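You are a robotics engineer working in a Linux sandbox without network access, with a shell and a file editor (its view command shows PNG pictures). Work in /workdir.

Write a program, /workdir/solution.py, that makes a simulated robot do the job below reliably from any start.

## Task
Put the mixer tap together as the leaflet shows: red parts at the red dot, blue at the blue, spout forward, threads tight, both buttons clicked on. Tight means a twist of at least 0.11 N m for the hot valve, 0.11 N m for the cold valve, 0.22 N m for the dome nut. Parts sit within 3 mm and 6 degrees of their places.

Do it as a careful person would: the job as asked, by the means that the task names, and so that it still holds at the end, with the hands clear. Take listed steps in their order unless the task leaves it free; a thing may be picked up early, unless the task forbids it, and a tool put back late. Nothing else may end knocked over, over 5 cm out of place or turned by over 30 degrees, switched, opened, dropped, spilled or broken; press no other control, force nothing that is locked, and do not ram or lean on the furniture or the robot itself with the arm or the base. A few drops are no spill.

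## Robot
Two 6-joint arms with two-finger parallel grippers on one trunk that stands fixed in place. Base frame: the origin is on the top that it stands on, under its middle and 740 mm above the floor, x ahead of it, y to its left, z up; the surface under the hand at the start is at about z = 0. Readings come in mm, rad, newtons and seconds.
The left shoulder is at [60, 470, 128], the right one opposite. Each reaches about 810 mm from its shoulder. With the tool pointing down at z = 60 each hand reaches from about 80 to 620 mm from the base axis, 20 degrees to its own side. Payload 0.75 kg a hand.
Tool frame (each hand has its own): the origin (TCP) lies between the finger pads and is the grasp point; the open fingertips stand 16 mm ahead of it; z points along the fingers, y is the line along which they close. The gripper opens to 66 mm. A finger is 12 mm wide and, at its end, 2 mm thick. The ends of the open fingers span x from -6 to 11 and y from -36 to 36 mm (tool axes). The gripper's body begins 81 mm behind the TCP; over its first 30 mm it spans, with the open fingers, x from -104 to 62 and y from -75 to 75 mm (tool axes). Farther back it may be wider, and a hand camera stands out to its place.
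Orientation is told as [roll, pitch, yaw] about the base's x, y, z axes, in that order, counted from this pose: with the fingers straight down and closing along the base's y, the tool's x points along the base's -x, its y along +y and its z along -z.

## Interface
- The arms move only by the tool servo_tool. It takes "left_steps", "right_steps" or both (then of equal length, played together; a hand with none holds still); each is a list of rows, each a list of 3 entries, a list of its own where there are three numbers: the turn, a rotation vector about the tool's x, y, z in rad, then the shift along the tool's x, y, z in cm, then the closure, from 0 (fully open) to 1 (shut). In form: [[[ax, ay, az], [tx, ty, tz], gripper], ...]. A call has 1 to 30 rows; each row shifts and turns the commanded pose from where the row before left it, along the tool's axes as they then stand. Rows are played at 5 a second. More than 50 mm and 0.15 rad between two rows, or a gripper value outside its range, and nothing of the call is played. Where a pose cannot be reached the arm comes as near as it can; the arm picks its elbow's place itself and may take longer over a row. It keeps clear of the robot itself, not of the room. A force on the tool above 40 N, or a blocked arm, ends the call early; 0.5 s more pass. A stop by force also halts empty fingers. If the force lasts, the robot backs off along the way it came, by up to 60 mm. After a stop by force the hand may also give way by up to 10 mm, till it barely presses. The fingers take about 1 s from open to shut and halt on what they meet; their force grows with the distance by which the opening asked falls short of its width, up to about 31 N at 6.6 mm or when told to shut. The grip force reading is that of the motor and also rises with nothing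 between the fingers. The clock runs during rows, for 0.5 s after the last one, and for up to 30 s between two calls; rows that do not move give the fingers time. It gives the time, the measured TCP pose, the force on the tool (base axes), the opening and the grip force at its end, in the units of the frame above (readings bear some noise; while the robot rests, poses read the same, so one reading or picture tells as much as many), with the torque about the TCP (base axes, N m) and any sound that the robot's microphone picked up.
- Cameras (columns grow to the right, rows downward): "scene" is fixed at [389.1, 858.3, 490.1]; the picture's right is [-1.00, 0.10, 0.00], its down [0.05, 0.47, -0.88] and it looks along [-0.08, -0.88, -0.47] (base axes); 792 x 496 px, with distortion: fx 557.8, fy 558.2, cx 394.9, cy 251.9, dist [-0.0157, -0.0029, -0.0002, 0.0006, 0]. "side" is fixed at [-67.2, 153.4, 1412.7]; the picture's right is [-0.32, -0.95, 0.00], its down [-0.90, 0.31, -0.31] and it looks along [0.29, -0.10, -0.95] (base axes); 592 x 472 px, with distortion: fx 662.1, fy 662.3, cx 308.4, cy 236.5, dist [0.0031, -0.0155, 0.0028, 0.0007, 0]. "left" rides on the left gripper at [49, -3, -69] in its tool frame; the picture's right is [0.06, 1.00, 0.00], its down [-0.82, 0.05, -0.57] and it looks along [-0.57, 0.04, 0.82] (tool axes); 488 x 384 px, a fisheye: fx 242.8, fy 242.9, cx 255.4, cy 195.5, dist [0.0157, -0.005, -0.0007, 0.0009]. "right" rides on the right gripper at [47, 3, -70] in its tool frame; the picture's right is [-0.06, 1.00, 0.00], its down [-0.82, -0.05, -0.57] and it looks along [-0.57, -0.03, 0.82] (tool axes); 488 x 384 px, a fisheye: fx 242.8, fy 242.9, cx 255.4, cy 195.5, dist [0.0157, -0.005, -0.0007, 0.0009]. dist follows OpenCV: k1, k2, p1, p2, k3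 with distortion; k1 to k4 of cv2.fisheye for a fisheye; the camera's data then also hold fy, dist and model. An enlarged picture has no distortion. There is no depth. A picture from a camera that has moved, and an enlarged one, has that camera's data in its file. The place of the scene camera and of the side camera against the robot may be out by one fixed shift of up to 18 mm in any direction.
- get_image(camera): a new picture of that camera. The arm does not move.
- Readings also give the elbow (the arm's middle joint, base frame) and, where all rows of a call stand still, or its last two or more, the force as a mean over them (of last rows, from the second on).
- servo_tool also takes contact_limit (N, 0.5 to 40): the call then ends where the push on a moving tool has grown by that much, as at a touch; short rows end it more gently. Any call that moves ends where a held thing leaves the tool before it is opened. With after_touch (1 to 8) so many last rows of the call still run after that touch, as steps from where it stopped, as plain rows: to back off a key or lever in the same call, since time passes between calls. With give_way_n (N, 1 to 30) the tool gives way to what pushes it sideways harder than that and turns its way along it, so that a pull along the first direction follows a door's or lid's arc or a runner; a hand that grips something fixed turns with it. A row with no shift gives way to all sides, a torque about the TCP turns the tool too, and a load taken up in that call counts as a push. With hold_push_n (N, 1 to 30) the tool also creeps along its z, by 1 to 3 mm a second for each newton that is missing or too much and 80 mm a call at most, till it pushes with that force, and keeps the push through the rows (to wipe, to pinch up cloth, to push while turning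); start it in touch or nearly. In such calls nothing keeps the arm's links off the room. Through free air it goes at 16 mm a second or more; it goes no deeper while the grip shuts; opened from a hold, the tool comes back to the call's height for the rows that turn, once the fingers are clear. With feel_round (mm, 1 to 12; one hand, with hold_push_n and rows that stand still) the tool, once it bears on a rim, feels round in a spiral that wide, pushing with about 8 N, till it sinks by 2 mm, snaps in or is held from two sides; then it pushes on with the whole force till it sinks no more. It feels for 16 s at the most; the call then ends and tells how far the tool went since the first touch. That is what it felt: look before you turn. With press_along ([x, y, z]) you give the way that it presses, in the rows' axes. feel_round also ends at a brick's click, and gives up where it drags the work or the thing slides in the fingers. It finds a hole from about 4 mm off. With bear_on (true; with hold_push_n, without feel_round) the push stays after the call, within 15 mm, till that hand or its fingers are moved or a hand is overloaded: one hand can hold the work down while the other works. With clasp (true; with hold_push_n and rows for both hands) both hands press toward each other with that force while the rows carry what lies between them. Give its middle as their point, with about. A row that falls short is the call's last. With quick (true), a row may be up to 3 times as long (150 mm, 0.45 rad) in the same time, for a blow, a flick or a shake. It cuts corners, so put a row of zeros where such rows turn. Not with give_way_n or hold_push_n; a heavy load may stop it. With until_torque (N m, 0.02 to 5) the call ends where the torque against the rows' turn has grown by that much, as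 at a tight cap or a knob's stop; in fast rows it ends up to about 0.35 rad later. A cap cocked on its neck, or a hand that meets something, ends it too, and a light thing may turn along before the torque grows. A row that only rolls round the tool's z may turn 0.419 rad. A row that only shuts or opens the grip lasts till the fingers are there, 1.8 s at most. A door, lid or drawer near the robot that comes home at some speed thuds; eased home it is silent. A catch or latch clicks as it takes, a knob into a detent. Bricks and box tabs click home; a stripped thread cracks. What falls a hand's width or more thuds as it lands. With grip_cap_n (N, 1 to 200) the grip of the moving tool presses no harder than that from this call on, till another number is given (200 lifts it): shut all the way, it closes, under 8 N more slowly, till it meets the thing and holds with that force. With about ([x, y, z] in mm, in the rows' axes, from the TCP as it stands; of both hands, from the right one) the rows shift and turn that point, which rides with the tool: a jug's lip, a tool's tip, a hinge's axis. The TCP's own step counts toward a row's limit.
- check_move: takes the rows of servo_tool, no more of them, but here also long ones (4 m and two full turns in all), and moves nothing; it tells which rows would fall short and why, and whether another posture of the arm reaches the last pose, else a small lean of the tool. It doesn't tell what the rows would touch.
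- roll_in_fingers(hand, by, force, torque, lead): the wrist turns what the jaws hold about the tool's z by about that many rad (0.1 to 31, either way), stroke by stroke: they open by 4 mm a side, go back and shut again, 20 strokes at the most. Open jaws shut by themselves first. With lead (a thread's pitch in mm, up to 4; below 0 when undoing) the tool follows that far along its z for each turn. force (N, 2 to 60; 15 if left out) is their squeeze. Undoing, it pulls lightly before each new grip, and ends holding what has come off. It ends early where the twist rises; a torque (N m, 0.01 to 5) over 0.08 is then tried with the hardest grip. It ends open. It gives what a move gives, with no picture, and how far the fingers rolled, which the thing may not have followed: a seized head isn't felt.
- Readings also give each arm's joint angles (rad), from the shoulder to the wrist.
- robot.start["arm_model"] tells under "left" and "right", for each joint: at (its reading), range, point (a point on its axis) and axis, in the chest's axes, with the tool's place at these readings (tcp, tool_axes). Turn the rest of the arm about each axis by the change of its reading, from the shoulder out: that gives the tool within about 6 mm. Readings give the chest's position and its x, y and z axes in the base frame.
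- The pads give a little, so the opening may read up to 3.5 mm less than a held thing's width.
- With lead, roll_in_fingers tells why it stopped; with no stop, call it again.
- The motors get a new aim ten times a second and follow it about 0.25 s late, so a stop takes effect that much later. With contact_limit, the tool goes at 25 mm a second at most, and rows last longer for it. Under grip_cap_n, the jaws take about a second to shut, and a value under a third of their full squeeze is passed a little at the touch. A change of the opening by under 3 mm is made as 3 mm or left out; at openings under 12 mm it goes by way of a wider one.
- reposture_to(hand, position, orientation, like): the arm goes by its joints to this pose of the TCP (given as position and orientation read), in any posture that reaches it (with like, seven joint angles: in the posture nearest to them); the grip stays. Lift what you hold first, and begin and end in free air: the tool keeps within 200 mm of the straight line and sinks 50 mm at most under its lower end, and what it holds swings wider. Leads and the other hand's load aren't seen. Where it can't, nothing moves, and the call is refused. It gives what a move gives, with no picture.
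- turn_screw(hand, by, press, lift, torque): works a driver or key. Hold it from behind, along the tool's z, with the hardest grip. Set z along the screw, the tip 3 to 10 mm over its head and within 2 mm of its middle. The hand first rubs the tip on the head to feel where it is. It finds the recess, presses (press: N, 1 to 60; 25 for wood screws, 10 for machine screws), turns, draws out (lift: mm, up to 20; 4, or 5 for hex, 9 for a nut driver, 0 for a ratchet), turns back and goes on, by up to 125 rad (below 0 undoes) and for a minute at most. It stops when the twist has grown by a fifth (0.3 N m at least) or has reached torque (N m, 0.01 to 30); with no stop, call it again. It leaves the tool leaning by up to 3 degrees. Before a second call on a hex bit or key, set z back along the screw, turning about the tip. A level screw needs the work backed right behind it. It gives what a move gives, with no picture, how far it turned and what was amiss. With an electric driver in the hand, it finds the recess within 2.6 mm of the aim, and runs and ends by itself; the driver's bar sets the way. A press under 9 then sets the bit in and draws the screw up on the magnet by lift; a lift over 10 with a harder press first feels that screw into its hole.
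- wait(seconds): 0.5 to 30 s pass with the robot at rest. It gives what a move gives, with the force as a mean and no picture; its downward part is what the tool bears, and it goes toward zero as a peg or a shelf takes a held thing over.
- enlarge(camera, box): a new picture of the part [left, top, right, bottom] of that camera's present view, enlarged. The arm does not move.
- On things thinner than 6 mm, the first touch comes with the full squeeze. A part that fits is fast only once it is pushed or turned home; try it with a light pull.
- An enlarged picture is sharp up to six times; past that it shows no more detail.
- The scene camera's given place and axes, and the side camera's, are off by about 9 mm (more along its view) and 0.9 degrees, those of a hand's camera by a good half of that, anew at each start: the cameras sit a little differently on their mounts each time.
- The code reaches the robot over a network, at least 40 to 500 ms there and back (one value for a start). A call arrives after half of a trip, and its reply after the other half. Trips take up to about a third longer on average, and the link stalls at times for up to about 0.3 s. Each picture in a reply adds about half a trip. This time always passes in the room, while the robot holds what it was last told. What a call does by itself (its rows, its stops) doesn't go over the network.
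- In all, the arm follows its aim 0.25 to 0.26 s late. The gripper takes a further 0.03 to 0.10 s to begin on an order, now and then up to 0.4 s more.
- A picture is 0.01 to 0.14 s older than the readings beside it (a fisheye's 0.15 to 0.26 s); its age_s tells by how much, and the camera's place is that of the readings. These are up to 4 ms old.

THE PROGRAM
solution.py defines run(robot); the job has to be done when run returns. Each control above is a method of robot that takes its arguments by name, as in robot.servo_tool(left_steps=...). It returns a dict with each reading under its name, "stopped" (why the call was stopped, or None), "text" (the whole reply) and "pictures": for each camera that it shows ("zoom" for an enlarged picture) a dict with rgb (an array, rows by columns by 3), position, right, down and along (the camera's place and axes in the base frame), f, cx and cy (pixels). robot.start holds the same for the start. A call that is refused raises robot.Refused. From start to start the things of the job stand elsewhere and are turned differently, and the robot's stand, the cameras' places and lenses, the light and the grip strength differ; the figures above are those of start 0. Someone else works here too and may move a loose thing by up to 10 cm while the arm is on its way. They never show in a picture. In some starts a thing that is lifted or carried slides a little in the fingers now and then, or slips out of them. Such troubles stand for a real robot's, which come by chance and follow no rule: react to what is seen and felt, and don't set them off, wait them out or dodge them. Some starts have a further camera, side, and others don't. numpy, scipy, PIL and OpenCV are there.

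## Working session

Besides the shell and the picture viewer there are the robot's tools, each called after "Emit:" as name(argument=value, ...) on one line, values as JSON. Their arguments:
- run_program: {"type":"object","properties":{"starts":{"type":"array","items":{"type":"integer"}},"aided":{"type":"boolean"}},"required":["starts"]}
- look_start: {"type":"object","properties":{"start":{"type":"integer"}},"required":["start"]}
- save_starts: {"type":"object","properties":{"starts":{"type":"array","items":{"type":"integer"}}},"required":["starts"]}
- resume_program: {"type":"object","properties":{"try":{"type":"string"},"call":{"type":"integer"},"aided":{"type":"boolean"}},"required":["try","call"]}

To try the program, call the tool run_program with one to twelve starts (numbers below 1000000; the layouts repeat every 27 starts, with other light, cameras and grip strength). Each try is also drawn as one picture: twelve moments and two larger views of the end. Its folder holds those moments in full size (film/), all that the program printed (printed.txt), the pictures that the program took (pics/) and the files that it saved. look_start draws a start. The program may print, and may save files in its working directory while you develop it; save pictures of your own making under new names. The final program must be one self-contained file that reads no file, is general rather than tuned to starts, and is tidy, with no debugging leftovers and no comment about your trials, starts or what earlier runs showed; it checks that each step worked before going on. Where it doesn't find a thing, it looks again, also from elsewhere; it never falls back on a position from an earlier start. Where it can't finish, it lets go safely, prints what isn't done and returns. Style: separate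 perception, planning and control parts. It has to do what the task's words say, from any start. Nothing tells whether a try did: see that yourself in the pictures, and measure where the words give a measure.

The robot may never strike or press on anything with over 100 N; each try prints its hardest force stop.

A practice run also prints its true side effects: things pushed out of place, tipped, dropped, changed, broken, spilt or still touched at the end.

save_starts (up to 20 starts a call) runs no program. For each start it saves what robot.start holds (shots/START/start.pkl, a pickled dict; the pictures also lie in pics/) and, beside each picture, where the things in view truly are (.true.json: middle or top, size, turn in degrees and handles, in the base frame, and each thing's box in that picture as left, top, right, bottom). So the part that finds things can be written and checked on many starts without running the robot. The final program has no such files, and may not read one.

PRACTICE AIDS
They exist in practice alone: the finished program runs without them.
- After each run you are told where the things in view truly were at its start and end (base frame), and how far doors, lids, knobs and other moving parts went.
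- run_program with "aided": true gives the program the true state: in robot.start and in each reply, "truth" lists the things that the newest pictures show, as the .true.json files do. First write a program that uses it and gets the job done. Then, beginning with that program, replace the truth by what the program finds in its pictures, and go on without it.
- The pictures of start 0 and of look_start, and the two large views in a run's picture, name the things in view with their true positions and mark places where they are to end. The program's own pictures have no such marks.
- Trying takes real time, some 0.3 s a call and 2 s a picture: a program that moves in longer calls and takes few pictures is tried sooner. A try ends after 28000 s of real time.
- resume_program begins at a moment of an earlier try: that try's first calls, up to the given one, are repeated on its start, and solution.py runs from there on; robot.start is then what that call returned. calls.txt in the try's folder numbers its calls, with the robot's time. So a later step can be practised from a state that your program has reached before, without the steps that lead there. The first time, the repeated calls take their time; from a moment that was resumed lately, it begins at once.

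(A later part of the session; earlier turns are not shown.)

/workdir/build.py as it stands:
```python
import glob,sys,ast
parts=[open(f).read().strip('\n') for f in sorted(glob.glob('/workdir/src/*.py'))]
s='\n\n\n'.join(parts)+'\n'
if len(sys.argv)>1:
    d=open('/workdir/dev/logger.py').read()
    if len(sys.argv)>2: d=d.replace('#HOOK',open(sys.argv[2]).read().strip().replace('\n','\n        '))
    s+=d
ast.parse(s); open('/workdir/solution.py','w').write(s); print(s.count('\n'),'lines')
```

Emit:
run_program(starts=[1,2,5,6,10,15,19,20,25,27])

```text
start 1: the program ran to its end; ended at 1599 s after 828 calls; force stops 0; side effects: none; picture: runs/037_start1/film.png
truly, at the start (base frame, mm): tap body middle [397.0, -119.0, 68.0], turned 9.0 degrees; valve shroud middle [494.0, 420.0, 18.0], turned 31.0 degrees; cross handle middle [264.0, 168.0, 18.0], turned 57.0 degrees; glide ring middle [480.0, 321.0, 19.0], turned -90.0 degrees; valve shroud middle [396.0, -330.0, 22.0], turned 148.0 degrees; cross handle middle [90.0, -290.0, 10.0], turned -124.0 degrees; glide ring middle [495.0, -376.0, 19.0], turned -88.0 degrees; check valve middle [534.0, 153.0, 24.0], turned -153.0 degrees; swivel spout middle [370.0, -469.0, 33.0], turned -168.0 degrees; hot valve middle [412.0, 379.0, 19.0], turned 38.0 degrees; hot button middle [75.0, 326.0, 7.0], turned 82.0 degrees; cold valve middle [330.0, -273.0, 19.0], turned 130.0 degrees; cold button middle [275.0, -290.0, 15.0], turned -163.0 degrees; dome nut middle [476.0, 227.0, 25.0], turned -62.0 degrees; drying board middle [375.0, 285.0, 10.0], turned -90.0 degrees; drying board middle [388.0, -345.0, 21.0], turned -88.0 degrees
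truly, at the end (base frame, mm): tap body middle [225.0, 17.0, 68.0], turned 6.0 degrees; valve shroud middle [135.0, 8.0, 96.0], turned -47.0 degrees; cross handle middle [314.0, 26.0, 119.0], turned 95.0 degrees; glide ring middle [225.0, 17.0, 120.0], turned -151.0 degrees; valve shroud middle [314.0, 25.0, 96.0], turned -38.0 degrees; cross handle middle [135.0, 8.0, 119.0], turned -174.0 degrees; glide ring middle [225.0, 17.0, 77.0], turned -40.0 degrees; check valve middle [225.0, 17.0, 124.0], turned 167.0 degrees; swivel spout middle [232.0, -54.0, 123.0], turned 5.0 degrees; hot valve middle [135.0, 8.0, 99.0], turned 68.0 degrees; hot button middle [135.0, 8.0, 136.0], turned -174.0 degrees; cold valve middle [314.0, 26.0, 99.0], turned -52.0 degrees; cold button middle [314.0, 26.0, 136.0], turned -173.0 degrees; dome nut middle [225.0, 17.0, 140.0], turned -34.0 degrees; drying board middle [388.0, -344.0, 21.0], turned -87.0 degrees; drying board middle [375.0, 285.0, 10.0], turned -90.0 degrees
Trying again: the spout lies otherwise than was planned for
Trying again: the spout lies otherwise than was planned for
Trying again: the spout lies otherwise than was planned for
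DROP spout [ 450. -421.   70.]
Trying again: dropped
Trying again: the spout lies otherwise than was planned for
Trying again: the hot shroud is not where it was
DROP hot shroud [486. 393. 177.]
Trying again: dropped
DROP cold shroud [388. -62. 143.]
Trying again: dropped
Trying again: the cold shroud does not go on
Trying again: the cold button does not go on
The tap is put together.
calls 828 real 2296 s

start 2: the program ran to its end; ended at 1274 s after 829 calls; force stops 0; side effects: none; picture: runs/037_start2/film.png
truly, at the start (base frame, mm): tap body middle [274.0, 25.0, 68.0], turned -137.0 degrees; valve shroud middle [331.0, 452.0, 22.0], turned 38.0 degrees; cross handle middle [226.0, 278.0, 18.0], turned 28.0 degrees; glide ring middle [443.0, 384.0, 19.0], turned -90.0 degrees; valve shroud middle [344.0, -243.0, 22.0], turned -175.0 degrees; cross handle middle [193.0, -171.0, 18.0], turned -19.0 degrees; glide ring middle [427.0, -290.0, 19.0], turned -85.0 degrees; check valve middle [378.0, 262.0, 32.0], turned -59.0 degrees; swivel spout middle [290.0, -346.0, 51.0], turned -85.0 degrees; hot valve middle [330.0, 301.0, 19.0], turned 103.0 degrees; hot button middle [256.0, 434.0, 15.0], turned 32.0 degrees; cold valve middle [285.0, -234.0, 19.0], turned 145.0 degrees; cold button middle [168.0, -337.0, 15.0], turned -46.0 degrees; dome nut middle [434.0, 446.0, 25.0], turned 72.0 degrees; drying board middle [319.0, -263.0, 21.0], turned -85.0 degrees; drying board middle [338.0, 348.0, 10.0], turned -90.0 degrees
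truly, at the end (base frame, mm): tap body middle [218.0, 4.0, 68.0], turned -133.0 degrees; valve shroud middle [156.0, -63.0, 96.0], turned -31.0 degrees; cross handle middle [279.0, 69.0, 119.0], turned -43.0 degrees; glide ring middle [218.0, 3.0, 120.0], turned -129.0 degrees; valve shroud middle [279.0, 69.0, 96.0], turned -179.0 degrees; cross handle middle [156.0, -62.0, 119.0], turned 47.0 degrees; glide ring middle [217.0, 3.0, 77.0], turned -48.0 degrees; check valve middle [218.0, 4.0, 124.0], turned -108.0 degrees; swivel spout middle [165.0, 51.0, 123.0], turned -133.0 degrees; hot valve middle [279.0, 69.0, 99.0], turned 47.0 degrees; hot button middle [279.0, 69.0, 136.0], turned -17.0 degrees; cold valve middle [156.0, -62.0, 99.0], turned 167.0 degrees; cold button middle [156.0, -62.0, 136.0], turned 4.0 degrees; dome nut middle [218.0, 4.0, 140.0], turned -14.0 degrees; drying board middle [338.0, 348.0, 10.0], turned -90.0 degrees; drying board middle [318.0, -263.0, 21.0], turned -85.0 degrees
DROP cold valve [ 255. -163.  125.]
Trying again: dropped
Trying again: the cold valve does not go on
DROP spout [ 379. -238.  104.]
Trying again: dropped
Trying again: the spout lies otherwise than was planned for
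Trying again: the fingers do not get round it
Trying again: the spout lies otherwise than was planned for
Trying again: the spout lies otherwise than was planned for
DROP dome nut [442. 441.  80.]
Trying again: dropped
Trying again: stopped in row 9 (left hand): the held thing left the tool; the commanded pose is now the measured one
Trying again: the hot shroud does not go on
DROP cold shroud [366. 418. 130.]
Trying again: dropped
The tap is put together.
calls 829 real 1988 s

start 5: the program ran to its end; ended at 5704 s after 2606 calls; force stops 0; side effects: none; picture: runs/037_start5/film.png
truly, at the start (base frame, mm): tap body middle [316.0, -67.0, 68.0], turned 0.0 degrees; valve shroud middle [524.0, 256.0, 22.0], turned -90.0 degrees; cross handle middle [252.0, 213.0, 18.0], turned -131.0 degrees; glide ring middle [480.0, 314.0, 19.0], turned -89.0 degrees; valve shroud middle [481.0, -338.0, 22.0], turned 20.0 degrees; cross handle middle [140.0, -237.0, 10.0], turned 51.0 degrees; glide ring middle [492.0, -396.0, 19.0], turned -90.0 degrees; check valve middle [319.0, 196.0, 32.0], turned -29.0 degrees; swivel spout middle [368.0, -471.0, 36.0], turned 58.0 degrees; hot valve middle [408.0, 340.0, 19.0], turned 115.0 degrees; hot button middle [220.0, 342.0, 15.0], turned -17.0 degrees; cold valve middle [532.0, -337.0, 19.0], turned -23.0 degrees; cold button middle [217.0, -356.0, 9.0], turned -95.0 degrees; dome nut middle [397.0, 404.0, 23.0], turned 65.0 degrees; drying board middle [376.0, 277.0, 10.0], turned -89.0 degrees; drying board middle [386.0, -361.0, 21.0], turned -90.0 degrees
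truly, at the end (base frame, mm): tap body middle [237.0, -28.0, 68.0], turned -3.0 degrees; valve shroud middle [524.0, 256.0, 22.0], turned -90.0 degrees; cross handle middle [252.0, 213.0, 18.0], turned -131.0 degrees; glide ring middle [480.0, 314.0, 19.0], turned -89.0 degrees; valve shroud middle [481.0, -338.0, 22.0], turned 20.0 degrees; cross handle middle [140.0, -237.0, 10.0], turned 51.0 degrees; glide ring middle [492.0, -396.0, 19.0], turned -90.0 degrees; check valve middle [319.0, 196.0, 32.0], turned -29.0 degrees; swivel spout middle [368.0, -471.0, 36.0], turned 58.0 degrees; hot valve middle [175.0, 47.0, 32.0], turned 44.0 degrees; hot button middle [220.0, 342.0, 15.0], turned -17.0 degrees; cold valve middle [532.0, -337.0, 19.0], turned -23.0 degrees; cold button middle [217.0, -356.0, 9.0], turned -95.0 degrees; dome nut middle [397.0, 404.0, 23.0], turned 65.0 degrees; drying board middle [386.0, -361.0, 21.0], turned -90.0 degrees; drying board middle [376.0, 277.0, 10.0], turned -89.0 degrees
Trying again: the hot valve is not where it was
DROP hot valve [172.  13. 122.]
Trying again: dropped
Trying again: the hot valve is not to be found
Trying again: the hot valve is not to be found
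Trying again: the hot valve is not to be found
Trying again: the hot valve is not to be found
Trying again: the hot valve is not to be found
Trying again: the hot valve is not to be found
Trying again: the hot valve is not to be found
Trying again: the hot valve is not to be found
Trying again: the hot valve is not to be found
Trying again: the hot valve is not to be found
Trying again: the hot valve is not to be found
Giving up: the hot valve is not to be found
Not done: hot valve, cold valve, check valve, lower glide ring, spout, upper glide ring, dome nut, hot shroud, cold shroud, hot handle, cold handle, hot button, cold button
calls 2606 real 6489 s

start 6: the program ran to its end; ended at 1342 s after 840 calls; force stops 0; side effects: none; picture: runs/037_start6/film.png
truly, at the start (base frame, mm): tap body middle [361.0, 76.0, 68.0], turned -88.0 degrees; valve shroud middle [447.0, 500.0, 22.0], turned -89.0 degrees; cross handle middle [270.0, 322.0, 18.0], turned -35.0 degrees; glide ring middle [488.0, 425.0, 19.0], turned -91.0 degrees; valve shroud middle [478.0, -267.0, 22.0], turned -165.0 degrees; cross handle middle [174.0, -172.0, 10.0], turned 161.0 degrees; glide ring middle [500.0, -326.0, 19.0], turned -91.0 degrees; check valve middle [378.0, 286.0, 32.0], turned -100.0 degrees; swivel spout middle [339.0, -387.0, 19.0], turned -74.0 degrees; hot valve middle [548.0, 387.0, 12.0], turned -38.0 degrees; hot button middle [203.0, 452.0, 7.0], turned -69.0 degrees; cold valve middle [387.0, -270.0, 19.0], turned -76.0 degrees; cold button middle [308.0, -289.0, 15.0], turned -39.0 degrees; dome nut middle [429.0, 278.0, 25.0], turned 172.0 degrees; drying board middle [395.0, -288.0, 21.0], turned -91.0 degrees; drying board middle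 [382.0, 390.0, 10.0], turned -91.0 degrees
truly, at the end (base frame, mm): tap body middle [208.0, 37.0, 68.0], turned -87.0 degrees; valve shroud middle [212.0, -54.0, 96.0], turned -165.0 degrees; cross handle middle [204.0, 126.0, 119.0], turned -87.0 degrees; glide ring middle [209.0, 36.0, 120.0], turned -167.0 degrees; valve shroud middle [204.0, 126.0, 96.0], turned -102.0 degrees; cross handle middle [212.0, -54.0, 119.0], turned -177.0 degrees; glide ring middle [209.0, 36.0, 77.0], turned -13.0 degrees; check valve middle [208.0, 36.0, 124.0], turned -144.0 degrees; swivel spout middle [137.0, 33.0, 123.0], turned -87.0 degrees; hot valve middle [204.0, 126.0, 99.0], turned -153.0 degrees; hot button middle [204.0, 126.0, 136.0], turned -87.0 degrees; cold valve middle [213.0, -53.0, 99.0], turned -12.0 degrees; cold button middle [213.0, -53.0, 136.0], turned 10.0 degrees; dome nut middle [208.0, 37.0, 140.0], turned 87.0 degrees; drying board middle [389.0, 391.0, 10.0], turned -91.0 degrees; drying board middle [395.0, -288.0, 21.0], turned -91.0 degrees
Trying again: stopped in row 5 (left hand): the held thing left the tool; the commanded pose is now the measured one
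Trying again: the fingers do not get round it
DROP lower glide ring [494. 427. 192.]
Trying again: dropped
DROP spout [410. -21.  73.]
Trying again: dropped
Trying again: the spout has to be taken otherwise
DROP dome nut [302.  86. 154.]
Trying again: dropped
DROP hot shroud [381. 254. 123.]
Trying again: dropped
Trying again: stopped in row 5 (right hand): the held thing left the tool; the commanded pose is now the measured one
Trying again: stopped in row 1 (left hand): the held thing left the tool; the commanded pose is now the measured one
The tap is put together.
calls 840 real 2100 s

start 10: the program ran to its end; ended at 1593 s after 874 calls; force stops 0; side effects: mixer valve cold was dropped, not set down; mixer valve hot was dropped, not set down; mixer dome was dropped, not set down; picture: runs/037_start10/film.png
truly, at the start (base frame, mm): tap body middle [351.0, -3.0, 68.0], turned 173.0 degrees; valve shroud middle [464.0, 395.0, 22.0], turned 124.0 degrees; cross handle middle [133.0, 167.0, 10.0], turned 46.0 degrees; glide ring middle [486.0, 313.0, 19.0], turned -89.0 degrees; valve shroud middle [532.0, -478.0, 22.0], turned -159.0 degrees; cross handle middle [245.0, -211.0, 10.0], turned -95.0 degrees; glide ring middle [486.0, -423.0, 19.0], turned -86.0 degrees; check valve middle [348.0, 164.0, 32.0], turned -89.0 degrees; swivel spout middle [348.0, -476.0, 51.0], turned -86.0 degrees; hot valve middle [331.0, 371.0, 19.0], turned -125.0 degrees; hot button middle [276.0, 223.0, 15.0], turned 89.0 degrees; cold valve middle [412.0, -381.0, 19.0], turned 109.0 degrees; cold button middle [234.0, -353.0, 15.0], turned -11.0 degrees; dome nut middle [510.0, 198.0, 25.0], turned -89.0 degrees; drying board middle [382.0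, 275.0, 10.0], turned -89.0 degrees; drying board middle [379.0, -394.0, 21.0], turned -86.0 degrees
truly, at the end (base frame, mm): tap body middle [230.0, -45.0, 68.0], turned 178.0 degrees; valve shroud middle [140.0, -41.0, 96.0], turned 58.0 degrees; cross handle middle [141.0, -41.0, 119.0], turned -2.0 degrees; glide ring middle [230.0, -46.0, 120.0], turned -125.0 degrees; valve shroud middle [320.0, -49.0, 96.0], turned -102.0 degrees; cross handle middle [320.0, -49.0, 119.0], turned -93.0 degrees; glide ring middle [230.0, -45.0, 77.0], turned -32.0 degrees; swivel spout middle [234.0, 26.0, 123.0], turned 176.0 degrees; hot valve middle [320.0, -49.0, 99.0], turned 58.0 degrees; hot button middle [320.0, -49.0, 136.0], turned 102.0 degrees; cold valve middle [140.0, -42.0, 99.0], turned 122.0 degrees; cold button middle [140.0, -42.0, 136.0], turned -170.0 degrees; dome nut middle [230.0, -45.0, 140.0], turned 69.0 degrees; drying board middle [377.0, -393.0, 21.0], turned -86.0 degrees; drying board middle [382.0, 275.0, 10.0], turned -89.0 degrees; yellow towel middle [284.0, 696.0, 15.0], its own corners [[179.0, 569.0, 1.0], [370.0, 578.0, 2.0], [381.0, 819.0, 1.0], [187.0, 813.0, 1.0]], 33% lying open
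DROP hot valve [390. 101.  96.]
Trying again: dropped
DROP cold valve [ 356. -150.  187.]
Trying again: dropped
DROP check valve [349. 161.  66.]
Trying again: dropped
Trying again: the spout lies otherwise than was planned for
DROP spout [ 425. -469.   63.]
Trying again: dropped
Trying again: the spout lies otherwise than was planned for
DROP upper glide ring [294.  -3. 196.]
Trying again: dropped
Trying again: the fingers do not get round it
DROP dome nut [374.  37. 143.]
Trying again: dropped
Trying again: the cold handle does not go on
DROP cold button [ 257. -268.   82.]
Trying again: dropped
The tap is put together.
calls 874 real 2350 s

start 15: the program ran to its end; ended at 1129 s after 464 calls; force stops 0; side effects: none; picture: runs/037_start15/film.png
truly, at the start (base frame, mm): tap body middle [299.0, -29.0, 68.0], turned 35.0 degrees; valve shroud middle [375.0, 271.0, 22.0], turned -170.0 degrees; cross handle middle [156.0, 181.0, 10.0], turned 163.0 degrees; glide ring middle [480.0, 321.0, 19.0], turned -90.0 degrees; valve shroud middle [432.0, -419.0, 22.0], turned 116.0 degrees; cross handle middle [299.0, -260.0, 18.0], turned -84.0 degrees; glide ring middle [487.0, -338.0, 19.0], turned -84.0 degrees; check valve middle [448.0, 151.0, 24.0], turned -157.0 degrees; swivel spout middle [327.0, -459.0, 33.0], turned 144.0 degrees; hot valve middle [395.0, 384.0, 19.0], turned 38.0 degrees; hot button middle [206.0, 341.0, 10.0], turned -166.0 degrees; cold valve middle [515.0, -469.0, 11.0], turned -10.0 degrees; cold button middle [158.0, -233.0, 7.0], turned 56.0 degrees; dome nut middle [401.0, 177.0, 25.0], turned -88.0 degrees; drying board middle [375.0, 285.0, 10.0], turned -90.0 degrees; drying board middle [379.0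, -312.0, 21.0], turned -84.0 degrees
truly, at the end (base frame, mm): tap body middle [242.0, 16.0, 68.0], turned 35.0 degrees; valve shroud middle [375.0, 271.0, 22.0], turned -170.0 degrees; cross handle middle [153.0, 186.0, 10.0], turned 50.0 degrees; glide ring middle [480.0, 321.0, 19.0], turned -90.0 degrees; valve shroud middle [432.0, -419.0, 22.0], turned 116.0 degrees; cross handle middle [299.0, -260.0, 18.0], turned -84.0 degrees; glide ring middle [487.0, -338.0, 19.0], turned -84.0 degrees; check valve middle [448.0, 151.0, 24.0], turned -157.0 degrees; swivel spout middle [327.0, -459.0, 33.0], turned 144.0 degrees; hot valve middle [24.0, 53.0, 11.0], turned 136.0 degrees; hot button middle [206.0, 341.0, 10.0], turned -166.0 degrees; cold valve middle [515.0, -469.0, 11.0], turned -10.0 degrees; cold button middle [158.0, -233.0, 7.0], turned 56.0 degrees; dome nut middle [401.0, 177.0, 25.0], turned -88.0 degrees; drying board middle [379.0, -312.0, 21.0], turned -84.0 degrees; drying board middle [375.0, 285.0, 10.0], turned -90.0 degrees
DROP hot valve [294.  91. 167.]
Trying again: dropped
Trying again: no hand can take the hot valve to its place
Trying again: no hand can take the hot valve to its place
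Trying again: no hand can take the hot valve to its place
Trying again: the hot valve is not to be found
Trying again: no hand can take the hot valve to its place
Trying again: no hand can take the hot valve to its place
Trying again: no hand can take the hot valve to its place
Trying again: no hand can take the hot valve to its place
Trying again: the hot valve is not to be found
Trying again: no hand can take the hot valve to its place
Trying again: no hand can take the hot valve to its place
Trying again: no hand can take the hot valve to its place
Giving up: no hand can take the hot valve to its place
Not done: hot valve, cold valve, check valve, lower glide ring, spout, upper glide ring, dome nut, hot shroud, cold shroud, hot handle, cold handle, hot button, cold button
calls 464 real 1324 s

start 19: the program ran to its end; ended at 5578 s after 2805 calls; force stops 0; side effects: none; picture: runs/037_start19/film.png
truly, at the start (base frame, mm): tap body middle [331.0, 43.0, 68.0], turned -165.0 degrees; valve shroud middle [395.0, 362.0, 22.0], turned -15.0 degrees; cross handle middle [121.0, 351.0, 10.0], turned -9.0 degrees; glide ring middle [489.0, 398.0, 19.0], turned -93.0 degrees; valve shroud middle [411.0, -172.0, 22.0], turned -158.0 degrees; cross handle middle [220.0, -180.0, 18.0], turned 36.0 degrees; glide ring middle [467.0, -240.0, 19.0], turned -74.0 degrees; check valve middle [368.0, 469.0, 32.0], turned 23.0 degrees; swivel spout middle [343.0, -320.0, 51.0], turned -74.0 degrees; hot valve middle [515.0, 265.0, 19.0], turned -105.0 degrees; hot button middle [307.0, 344.0, 15.0], turned 61.0 degrees; cold valve middle [481.0, -180.0, 19.0], turned 77.0 degrees; cold button middle [265.0, -289.0, 15.0], turned -166.0 degrees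; dome nut middle [495.0, 493.0, 22.0], turned 18.0 degrees; drying board middle [356.0, -233.0, 21.0], turned -74.0 degrees; drying board middle [383.0, 367.0, 10.0], turned -93.0 degrees
truly, at the end (base frame, mm): tap body middle [240.0, 19.0, 68.0], turned -163.0 degrees; valve shroud middle [395.0, 362.0, 22.0], turned -15.0 degrees; cross handle middle [121.0, 351.0, 10.0], turned -9.0 degrees; glide ring middle [240.0, 19.0, 78.0], turned -148.0 degrees; valve shroud middle [411.0, -173.0, 22.0], turned -158.0 degrees; cross handle middle [220.0, -180.0, 18.0], turned 36.0 degrees; glide ring middle [467.0, -240.0, 19.0], turned -74.0 degrees; check valve middle [240.0, 19.0, 124.0], turned -49.0 degrees; swivel spout middle [304.0, -3.0, 60.0], turned 33.0 degrees; hot valve middle [326.0, 45.0, 99.0], turned 48.0 degrees; hot button middle [307.0, 344.0, 15.0], turned 61.0 degrees; cold valve middle [154.0, -7.0, 99.0], turned -40.0 degrees; cold button middle [265.0, -289.0, 15.0], turned -166.0 degrees; dome nut middle [495.0, 493.0, 22.0], turned 18.0 degrees; drying board middle [383.0, 367.0, 10.0], turned -93.0 degrees; drying board middle [356.0, -234.0, 21.0], turned -75.0 degrees
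DROP spout [340. -76. 157.]
Trying again: dropped
Trying again: the spout is not to be found
Trying again: the spout is not to be found
Trying again: the spout is not to be found
Trying again: the spout is not to be found
Trying again: the spout is not to be found
Trying again: the spout is not to be found
Trying again: the spout is not to be found
Trying again: the spout is not to be found
Trying again: the spout is not to be found
Trying again: the spout is not to be found
Trying again: the spout is not to be found
Trying again: the spout is not to be found
Giving up: the spout is not to be found
Not done: spout, upper glide ring, dome nut, hot shroud, cold shroud, hot handle, cold handle, hot button, cold button
calls 2805 real 7152 s

start 20: the program ran to its end; ended at 1451 s after 856 calls; force stops 0; side effects: none; picture: runs/037_start20/film.png
truly, at the start (base frame, mm): tap body middle [311.0, 5.0, 68.0], turned 179.0 degrees; valve shroud middle [413.0, 309.0, 22.0], turned -149.0 degrees; cross handle middle [302.0, 307.0, 18.0], turned 167.0 degrees; glide ring middle [488.0, 353.0, 19.0], turned -93.0 degrees; valve shroud middle [542.0, -360.0, 19.0], turned 179.0 degrees; cross handle middle [136.0, -255.0, 10.0], turned 157.0 degrees; glide ring middle [493.0, -270.0, 19.0], turned -87.0 degrees; check valve middle [474.0, 407.0, 32.0], turned -16.0 degrees; swivel spout middle [355.0, -323.0, 51.0], turned -87.0 degrees; hot valve middle [302.0, 198.0, 11.0], turned -118.0 degrees; hot button middle [184.0, 332.0, 7.0], turned 137.0 degrees; cold valve middle [425.0, -201.0, 19.0], turned -146.0 degrees; cold button middle [257.0, -172.0, 15.0], turned 24.0 degrees; dome nut middle [374.0, 230.0, 25.0], turned -47.0 degrees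; drying board middle [386.0, -241.0, 21.0], turned -87.0 degrees; drying board middle [382.0, 322.0, 10.0], turned -93.0 degrees
truly, at the end (base frame, mm): tap body middle [215.0, 42.0, 68.0], turned 178.0 degrees; valve shroud middle [305.0, 40.0, 96.0], turned -153.0 degrees; cross handle middle [305.0, 40.0, 119.0], turned 179.0 degrees; glide ring middle [215.0, 42.0, 77.0], turned -139.0 degrees; valve shroud middle [126.0, 45.0, 96.0], turned -58.0 degrees; cross handle middle [126.0, 44.0, 119.0], turned 88.0 degrees; glide ring middle [215.0, 41.0, 120.0], turned -52.0 degrees; check valve middle [216.0, 42.0, 124.0], turned 96.0 degrees; swivel spout middle [218.0, 113.0, 123.0], turned 177.0 degrees; hot valve middle [305.0, 39.0, 99.0], turned -31.0 degrees; hot button middle [305.0, 39.0, 136.0], turned 119.0 degrees; cold button middle [125.0, 44.0, 136.0], turned 44.0 degrees; dome nut middle [215.0, 42.0, 140.0], turned -115.0 degrees; drying board middle [383.0, 320.0, 10.0], turned -92.0 degrees; drying board middle [386.0, -241.0, 21.0], turned -87.0 degrees; yellow towel middle [284.0, 746.0, 15.0], its own corners [[179.0, 619.0, 1.0], [370.0, 628.0, 2.0], [381.0, 869.0, 1.0], [187.0, 863.0, 1.0]], 33% lying open
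Trying again: the hot valve does not go on
DROP check valve [240.  46. 151.]
Trying again: dropped
Trying again: the check valve is not where it was
Trying again: the fingers do not get round it
Trying again: the fingers do not get round it
Trying again: the fingers do not get round it
Trying again: no hand can take the check valve to its place
Trying again: the left hand does not get to where it was sent
Trying again: the check valve is not to be found
DROP spout [ 430. -321.   42.]
Trying again: dropped
DROP upper glide ring [390. -80. 165.]
Trying again: dropped
DROP dome nut [265.  69. 167.]
Trying again: dropped
DROP cold handle [ 149. -197.   64.]
Trying again: dropped
DROP cold button [ 264. -173.   48.]
Trying again: dropped
The tap is put together.
calls 856 real 2133 s

start 25: the program ran to its end; ended at 1801 s after 957 calls; force stops 0; side effects: none; picture: runs/037_start25/film.png
truly, at the start (base frame, mm): tap body middle [422.0, -8.0, 68.0], turned -114.0 degrees; valve shroud middle [507.0, 402.0, 22.0], turned -137.0 degrees; cross handle middle [157.0, 273.0, 10.0], turned 104.0 degrees; glide ring middle [480.0, 321.0, 19.0], turned -90.0 degrees; valve shroud middle [376.0, -212.0, 18.0], turned 45.0 degrees; cross handle middle [300.0, -333.0, 18.0], turned -74.0 degrees; glide ring middle [480.0, -381.0, 19.0], turned -90.0 degrees; check valve middle [322.0, 309.0, 32.0], turned -163.0 degrees; swivel spout middle [339.0, -425.0, 51.0], turned -90.0 degrees; hot valve middle [372.0, 372.0, 19.0], turned 128.0 degrees; hot button middle [282.0, 151.0, 9.0], turned 8.0 degrees; cold valve middle [516.0, -435.0, 19.0], turned 54.0 degrees; cold button middle [178.0, -272.0, 7.0], turned 74.0 degrees; dome nut middle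 [420.0, 299.0, 25.0], turned -76.0 degrees; drying board middle [375.0, 285.0, 10.0], turned -90.0 degrees; drying board middle [375.0, -345.0, 21.0], turned -90.0 degrees
truly, at the end (base frame, mm): tap body middle [211.0, 3.0, 68.0], turned -114.0 degrees; valve shroud middle [248.0, 85.0, 96.0], turned 156.0 degrees; cross handle middle [173.0, -80.0, 119.0], turned -114.0 degrees; glide ring middle [210.0, 2.0, 77.0], turned -143.0 degrees; valve shroud middle [173.0, -79.0, 96.0], turned -61.0 degrees; cross handle middle [247.0, 84.0, 119.0], turned -24.0 degrees; glide ring middle [211.0, 2.0, 120.0], turned -92.0 degrees; check valve middle [211.0, 3.0, 124.0], turned 159.0 degrees; swivel spout middle [146.0, 32.0, 123.0], turned -115.0 degrees; hot valve middle [248.0, 85.0, 99.0], turned 20.0 degrees; hot button middle [199.0, 145.0, 9.0], turned 21.0 degrees; cold valve middle [173.0, -79.0, 99.0], turned -9.0 degrees; cold button middle [178.0, -272.0, 7.0], turned 74.0 degrees; dome nut middle [211.0, 3.0, 140.0], turned -114.0 degrees; drying board middle [376.0, -346.0, 21.0], turned -90.0 degrees; drying board middle [374.0, 285.0, 10.0], turned -90.0 degrees
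DROP upper glide ring [ 482. -383.   53.]
Trying again: dropped
DROP dome nut [310.  69. 156.]
Trying again: dropped
DROP cold shroud [ 377. -216.   43.]
Trying again: dropped
Trying again: the hot handle is not where it was
Trying again: the cold handle does not go on
Trying again: no hand can take the hot button to its place
Trying again: no hand can take the hot button to its place
Trying again: no hand can take the hot button to its place
Trying again: no hand can take the hot button to its place
Trying again: no hand can take the hot button to its place
Trying again: the hot button is not to be found
Trying again: no hand can take the hot button to its place
Trying again: no hand can take the hot button to its place
Trying again: no hand can take the hot button to its place
Trying again: no hand can take the hot button to its place
Trying again: the hot button is not to be found
Trying again: no hand can take the hot button to its place
Trying again: no hand can take the hot button to its place
Giving up: no hand can take the hot button to its place
Not done: hot button, cold button
calls 957 real 2426 s

start 27: the program ran to its end; ended at 2061 s after 1039 calls; force stops 0; side effects: none; picture: runs/037_start27/film.png
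truly, at the start (base frame, mm): tap body middle [351.0, -45.0, 68.0], turned 176.0 degrees; valve shroud middle [483.0, 418.0, 22.0], turned 69.0 degrees; cross handle middle [109.0, 223.0, 10.0], turned 141.0 degrees; glide ring middle [471.0, 351.0, 19.0], turned -81.0 degrees; valve shroud middle [534.0, -214.0, 18.0], turned 171.0 degrees; cross handle middle [129.0, -228.0, 10.0], turned 26.0 degrees; glide ring middle [480.0, -381.0, 19.0], turned -90.0 degrees; check valve middle [382.0, 186.0, 32.0], turned -9.0 degrees; swivel spout middle [359.0, -405.0, 22.0], turned -41.0 degrees; hot valve middle [533.0, 334.0, 19.0], turned -159.0 degrees; hot button middle [281.0, 399.0, 15.0], turned 45.0 degrees; cold valve middle [331.0, -369.0, 19.0], turned -36.0 degrees; cold button middle [216.0, -388.0, 15.0], turned 83.0 degrees; dome nut middle [382.0, 370.0, 25.0], turned 47.0 degrees; drying board middle [375.0, -345.0, 21.0], turned -90.0 degrees; drying board middle [374.0, 298.0, 10.0], turned -81.0 degrees
truly, at the end (base frame, mm): 
DROP hot valve [502. 302. 123.]
Trying again: dropped
DROP lower glide ring [ 429. -208.  164.]
Trying again: dropped
DROP spout [ 386. -278.   60.]
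Trying again: dropped
DROP dome nut [232.  -6. 169.]
Trying again: dropped
Trying again: the fingers do not get round it
Trying again: the fingers do not get round it
Trying again: stopped in row 5 (right hand): the held thing left the tool; the commanded pose is now the measured one
Trying again: the hot shroud does not go on
DROP hot handle [267. -50. 166.]
Trying again: dropped
Trying again: no hand can take the cold handle to its place
Trying again: no hand can take the cold handle to its place
Trying again: no hand can take the cold handle to its place
Trying again: the cold handle is not to be found
Trying again: no hand can take the cold handle to its place
Trying again: no hand can take the cold handle to its place
Trying again: no hand can take the cold handle to its place
Trying again: no hand can take the cold handle to its place
Trying again: the cold handle is not to be found
Trying again: no hand can take the cold handle to its place
Trying again: no hand can take the cold handle to its place
Trying again: no hand can take the cold handle to its place
Trying again: no hand can take the cold handle to its place
Giving up: the cold handle is not to be found
Not done: cold handle, hot button, cold button
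calls 1039 real 2691 s
```

```bash
cd /workdir; python build.py >/dev/null; for s in 5 15 19 25 27; do echo "--- $s"; grep -v "sweep" runs/037_start$s/log.txt | tac | awk '/DROP|install (hot button)/ && !d {c++} {print} /DROP/ {exit}' | tac | grep "DROP\|inspect.*> ('\|locate\|no hand" | head -7 | cut -c1-170; done; ls runs/037_start5/film | tr '\n' ' '
```

```text
--- 5
[147 309s] PRINT DROP hot valve [172.  13. 122.]
[150 313s] == locate hot valve [172.3  13.4 122.4]
[159 334s] inspect [ 211.9 -340.7   20. ] -> ('cold button', array([ 221.5, -355.8,    8.3]), 90) ['button 0.70 70', 'shroud 0.39 102', 'nut 0.39 101']
[288 635s] inspect [249.9 209.7  20. ] -> ('hot handle', array([252.4, 212.7,   7.8]), 1) ['handle 0.71 234', 'spout 0.41 106', 'shroud 0.35 107']
[291 640s] inspect [318.8 188.4  20. ] -> ('check valve', array([319.3, 194.9,   7.9]), 0) ['check valve 0.80 133', 'spout 0.45 115', 'handle 0.20 62']
[294 646s] inspect [221.8 342.   20. ] -> ('hot button', array([220.9, 341.7,   8.1]), 0) ['button 0.81 105', 'nut 0.33 106', 'shroud 0.32 96']
[297 654s] inspect [468.7 303.   20. ] -> ('lower glide ring', array([480.1, 312.8,  20.8]), 1) ['ring 0.86 318', 'shroud 0.44 129', 'spout 0.43 131']
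--- 15
[99 237s] PRINT DROP hot valve [294.  91. 167.]
[100 238s] == locate hot valve [294.1  90.5 166.4]
[104 248s] inspect [18.2 71.1 20. ] -> ('hot valve', array([-2. , 73.9, 12.6]), 89) ['valve 0.77 224', 'shroud 0.33 79', 'button 0.51 49']
[104 248s] PRINT Trying again: no hand can take the hot valve to its place
[107 254s] == locate hot valve [-2.  73.9 12.6]
[148 372s] inspect [17.8 71.8 20. ] -> ('hot valve', array([-0.6, 77.1, 11.4]), 90) ['valve 0.80 237', 'button 0.54 54', 'shroud 0.33 78']
[148 372s] PRINT Trying again: no hand can take the hot valve to its place
--- 19
[350 618s] PRINT DROP spout [340. -76. 157.]
[351 619s] == locate spout [340.8 -76.8 157.7]
[518 966s] inspect [ 406.5 -177.    20. ] -> ('hot shroud', array([ 409.8, -180.4,    7.6]), 1) ['shroud 0.74 241', 'spout 0.36 141', 'nut 0.29 85']
[521 970s] inspect [ 453.6 -244.9   20. ] -> ('upper glide ring', array([ 465.8, -249.4,   17.7]), 1) ['ring 0.72 265', 'spout 0.43 122', 'shroud 0.40 126']
[524 976s] inspect [ 260.4 -294.8   20. ] -> ('cold button', array([ 261.1, -294.3,    7.7]), 1) ['button 0.77 100', 'spout 0.30 114', 'handle 0.17 55']
[527 981s] inspect [ 219.9 -185.8   20. ] -> ('hot handle', array([ 219. , -184.7,    8.6]), 1) ['handle 0.68 223', 'spout 0.33 141', 'nut 0.36 86']
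[531 991s] inspect [310.7 335.6  20. ] -> ('hot button', array([314.5, 337.2,   7.8]), 1) ['button 0.79 102', 'spout 0.28 104', 'handle 0.14 46']
--- 25
[592 1043s] PRINT DROP cold shroud [ 377. -216.   43.]
[595 1047s] == locate cold shroud [ 377.  -215.7   42.9]
[599 1052s] inspect [ 378.3 -133.9   20. ] -> ('cold shroud', array([ 375.5, -139. ,   26.9]), 178) ['shroud 0.79 241', 'handle 0.17 57', 'button 0.00 0']
[683 1199s] == locate cold handle [157.7 271.    0.4]
[688 1212s] inspect [195.9 148.4  20. ] -> ('hot button', array([198.8, 148.3,   9. ]), 90) ['button 0.68 80', 'handle 0.16 51', 'button 0.00 0']
[690 1216s] inspect [ 98.1 320.1  20. ] -> ('cold handle', array([ 97.2, 318.7,   1.2]), 1) ['handle 0.65 217', 'button 0.00 0', 'button 0.00 0']
[733 1278s] PRINT Trying again: no hand can take the hot button to its place
--- 27
[745 1414s] PRINT DROP hot handle [267. -50. 166.]
[778 1465s] == locate cold handle [266.7 -50.9 166.6]
[801 1511s] inspect [ 233.6 -154.8   20. ] -> ('cold handle', array([ 230.6, -158.2,   19.7]), 179) ['handle 0.70 183', 'button 0.00 0', 'button 0.00 0']
[801 1511s] PRINT Trying again: no hand can take the cold handle to its place
[802 1513s] == locate cold handle [ 230.6 -158.2   19.7]
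[822 1577s] inspect [ 232.8 -158.1   20. ] -> ('cold handle', array([ 230.7, -158.2,   19.7]), 179) ['handle 0.71 187', 'button 0.00 0', 'button 0.00 0']
[822 1577s] PRINT Trying again: no hand can take the cold handle to its place
00_0s.png 01_105s.png 02_223s.png 03_546s.png 04_935s.png 05_1446s.png 06_1978s.png 07_2696s.png 08_3321s.png 09_4089s.png 10_4781s.png 11_5704s.png 
```

```bash
cd /workdir && ls && wc -l src/*.py solution.py && ls runs | tail -30
```

```text
build.py
dev
pics
runs
shots
solution.py
src
src_030
src_034
start0
tmp
   289 src/a_geom.py
   217 src/b_pic.py
   182 src/c_models.py
   226 src/d_find.py
   155 src/e_kin.py
   471 src/f_plan.py
   211 src/g_arm.py
   279 src/h_look.py
   362 src/i_job.py
  2408 solution.py
  4800 total
033_start76
034_start77
034_start78
034_start79
034_start80
034_start90
034_start95
035_start100
035_start103
035_start107
035_start120
035_start83
035_start84
035_start85
035_start88
035_start91
035_start96
035_start97
035_start98
036_start0
037_start1
037_start10
037_start15
037_start19
037_start2
037_start20
037_start25
037_start27
037_start5
037_start6
```

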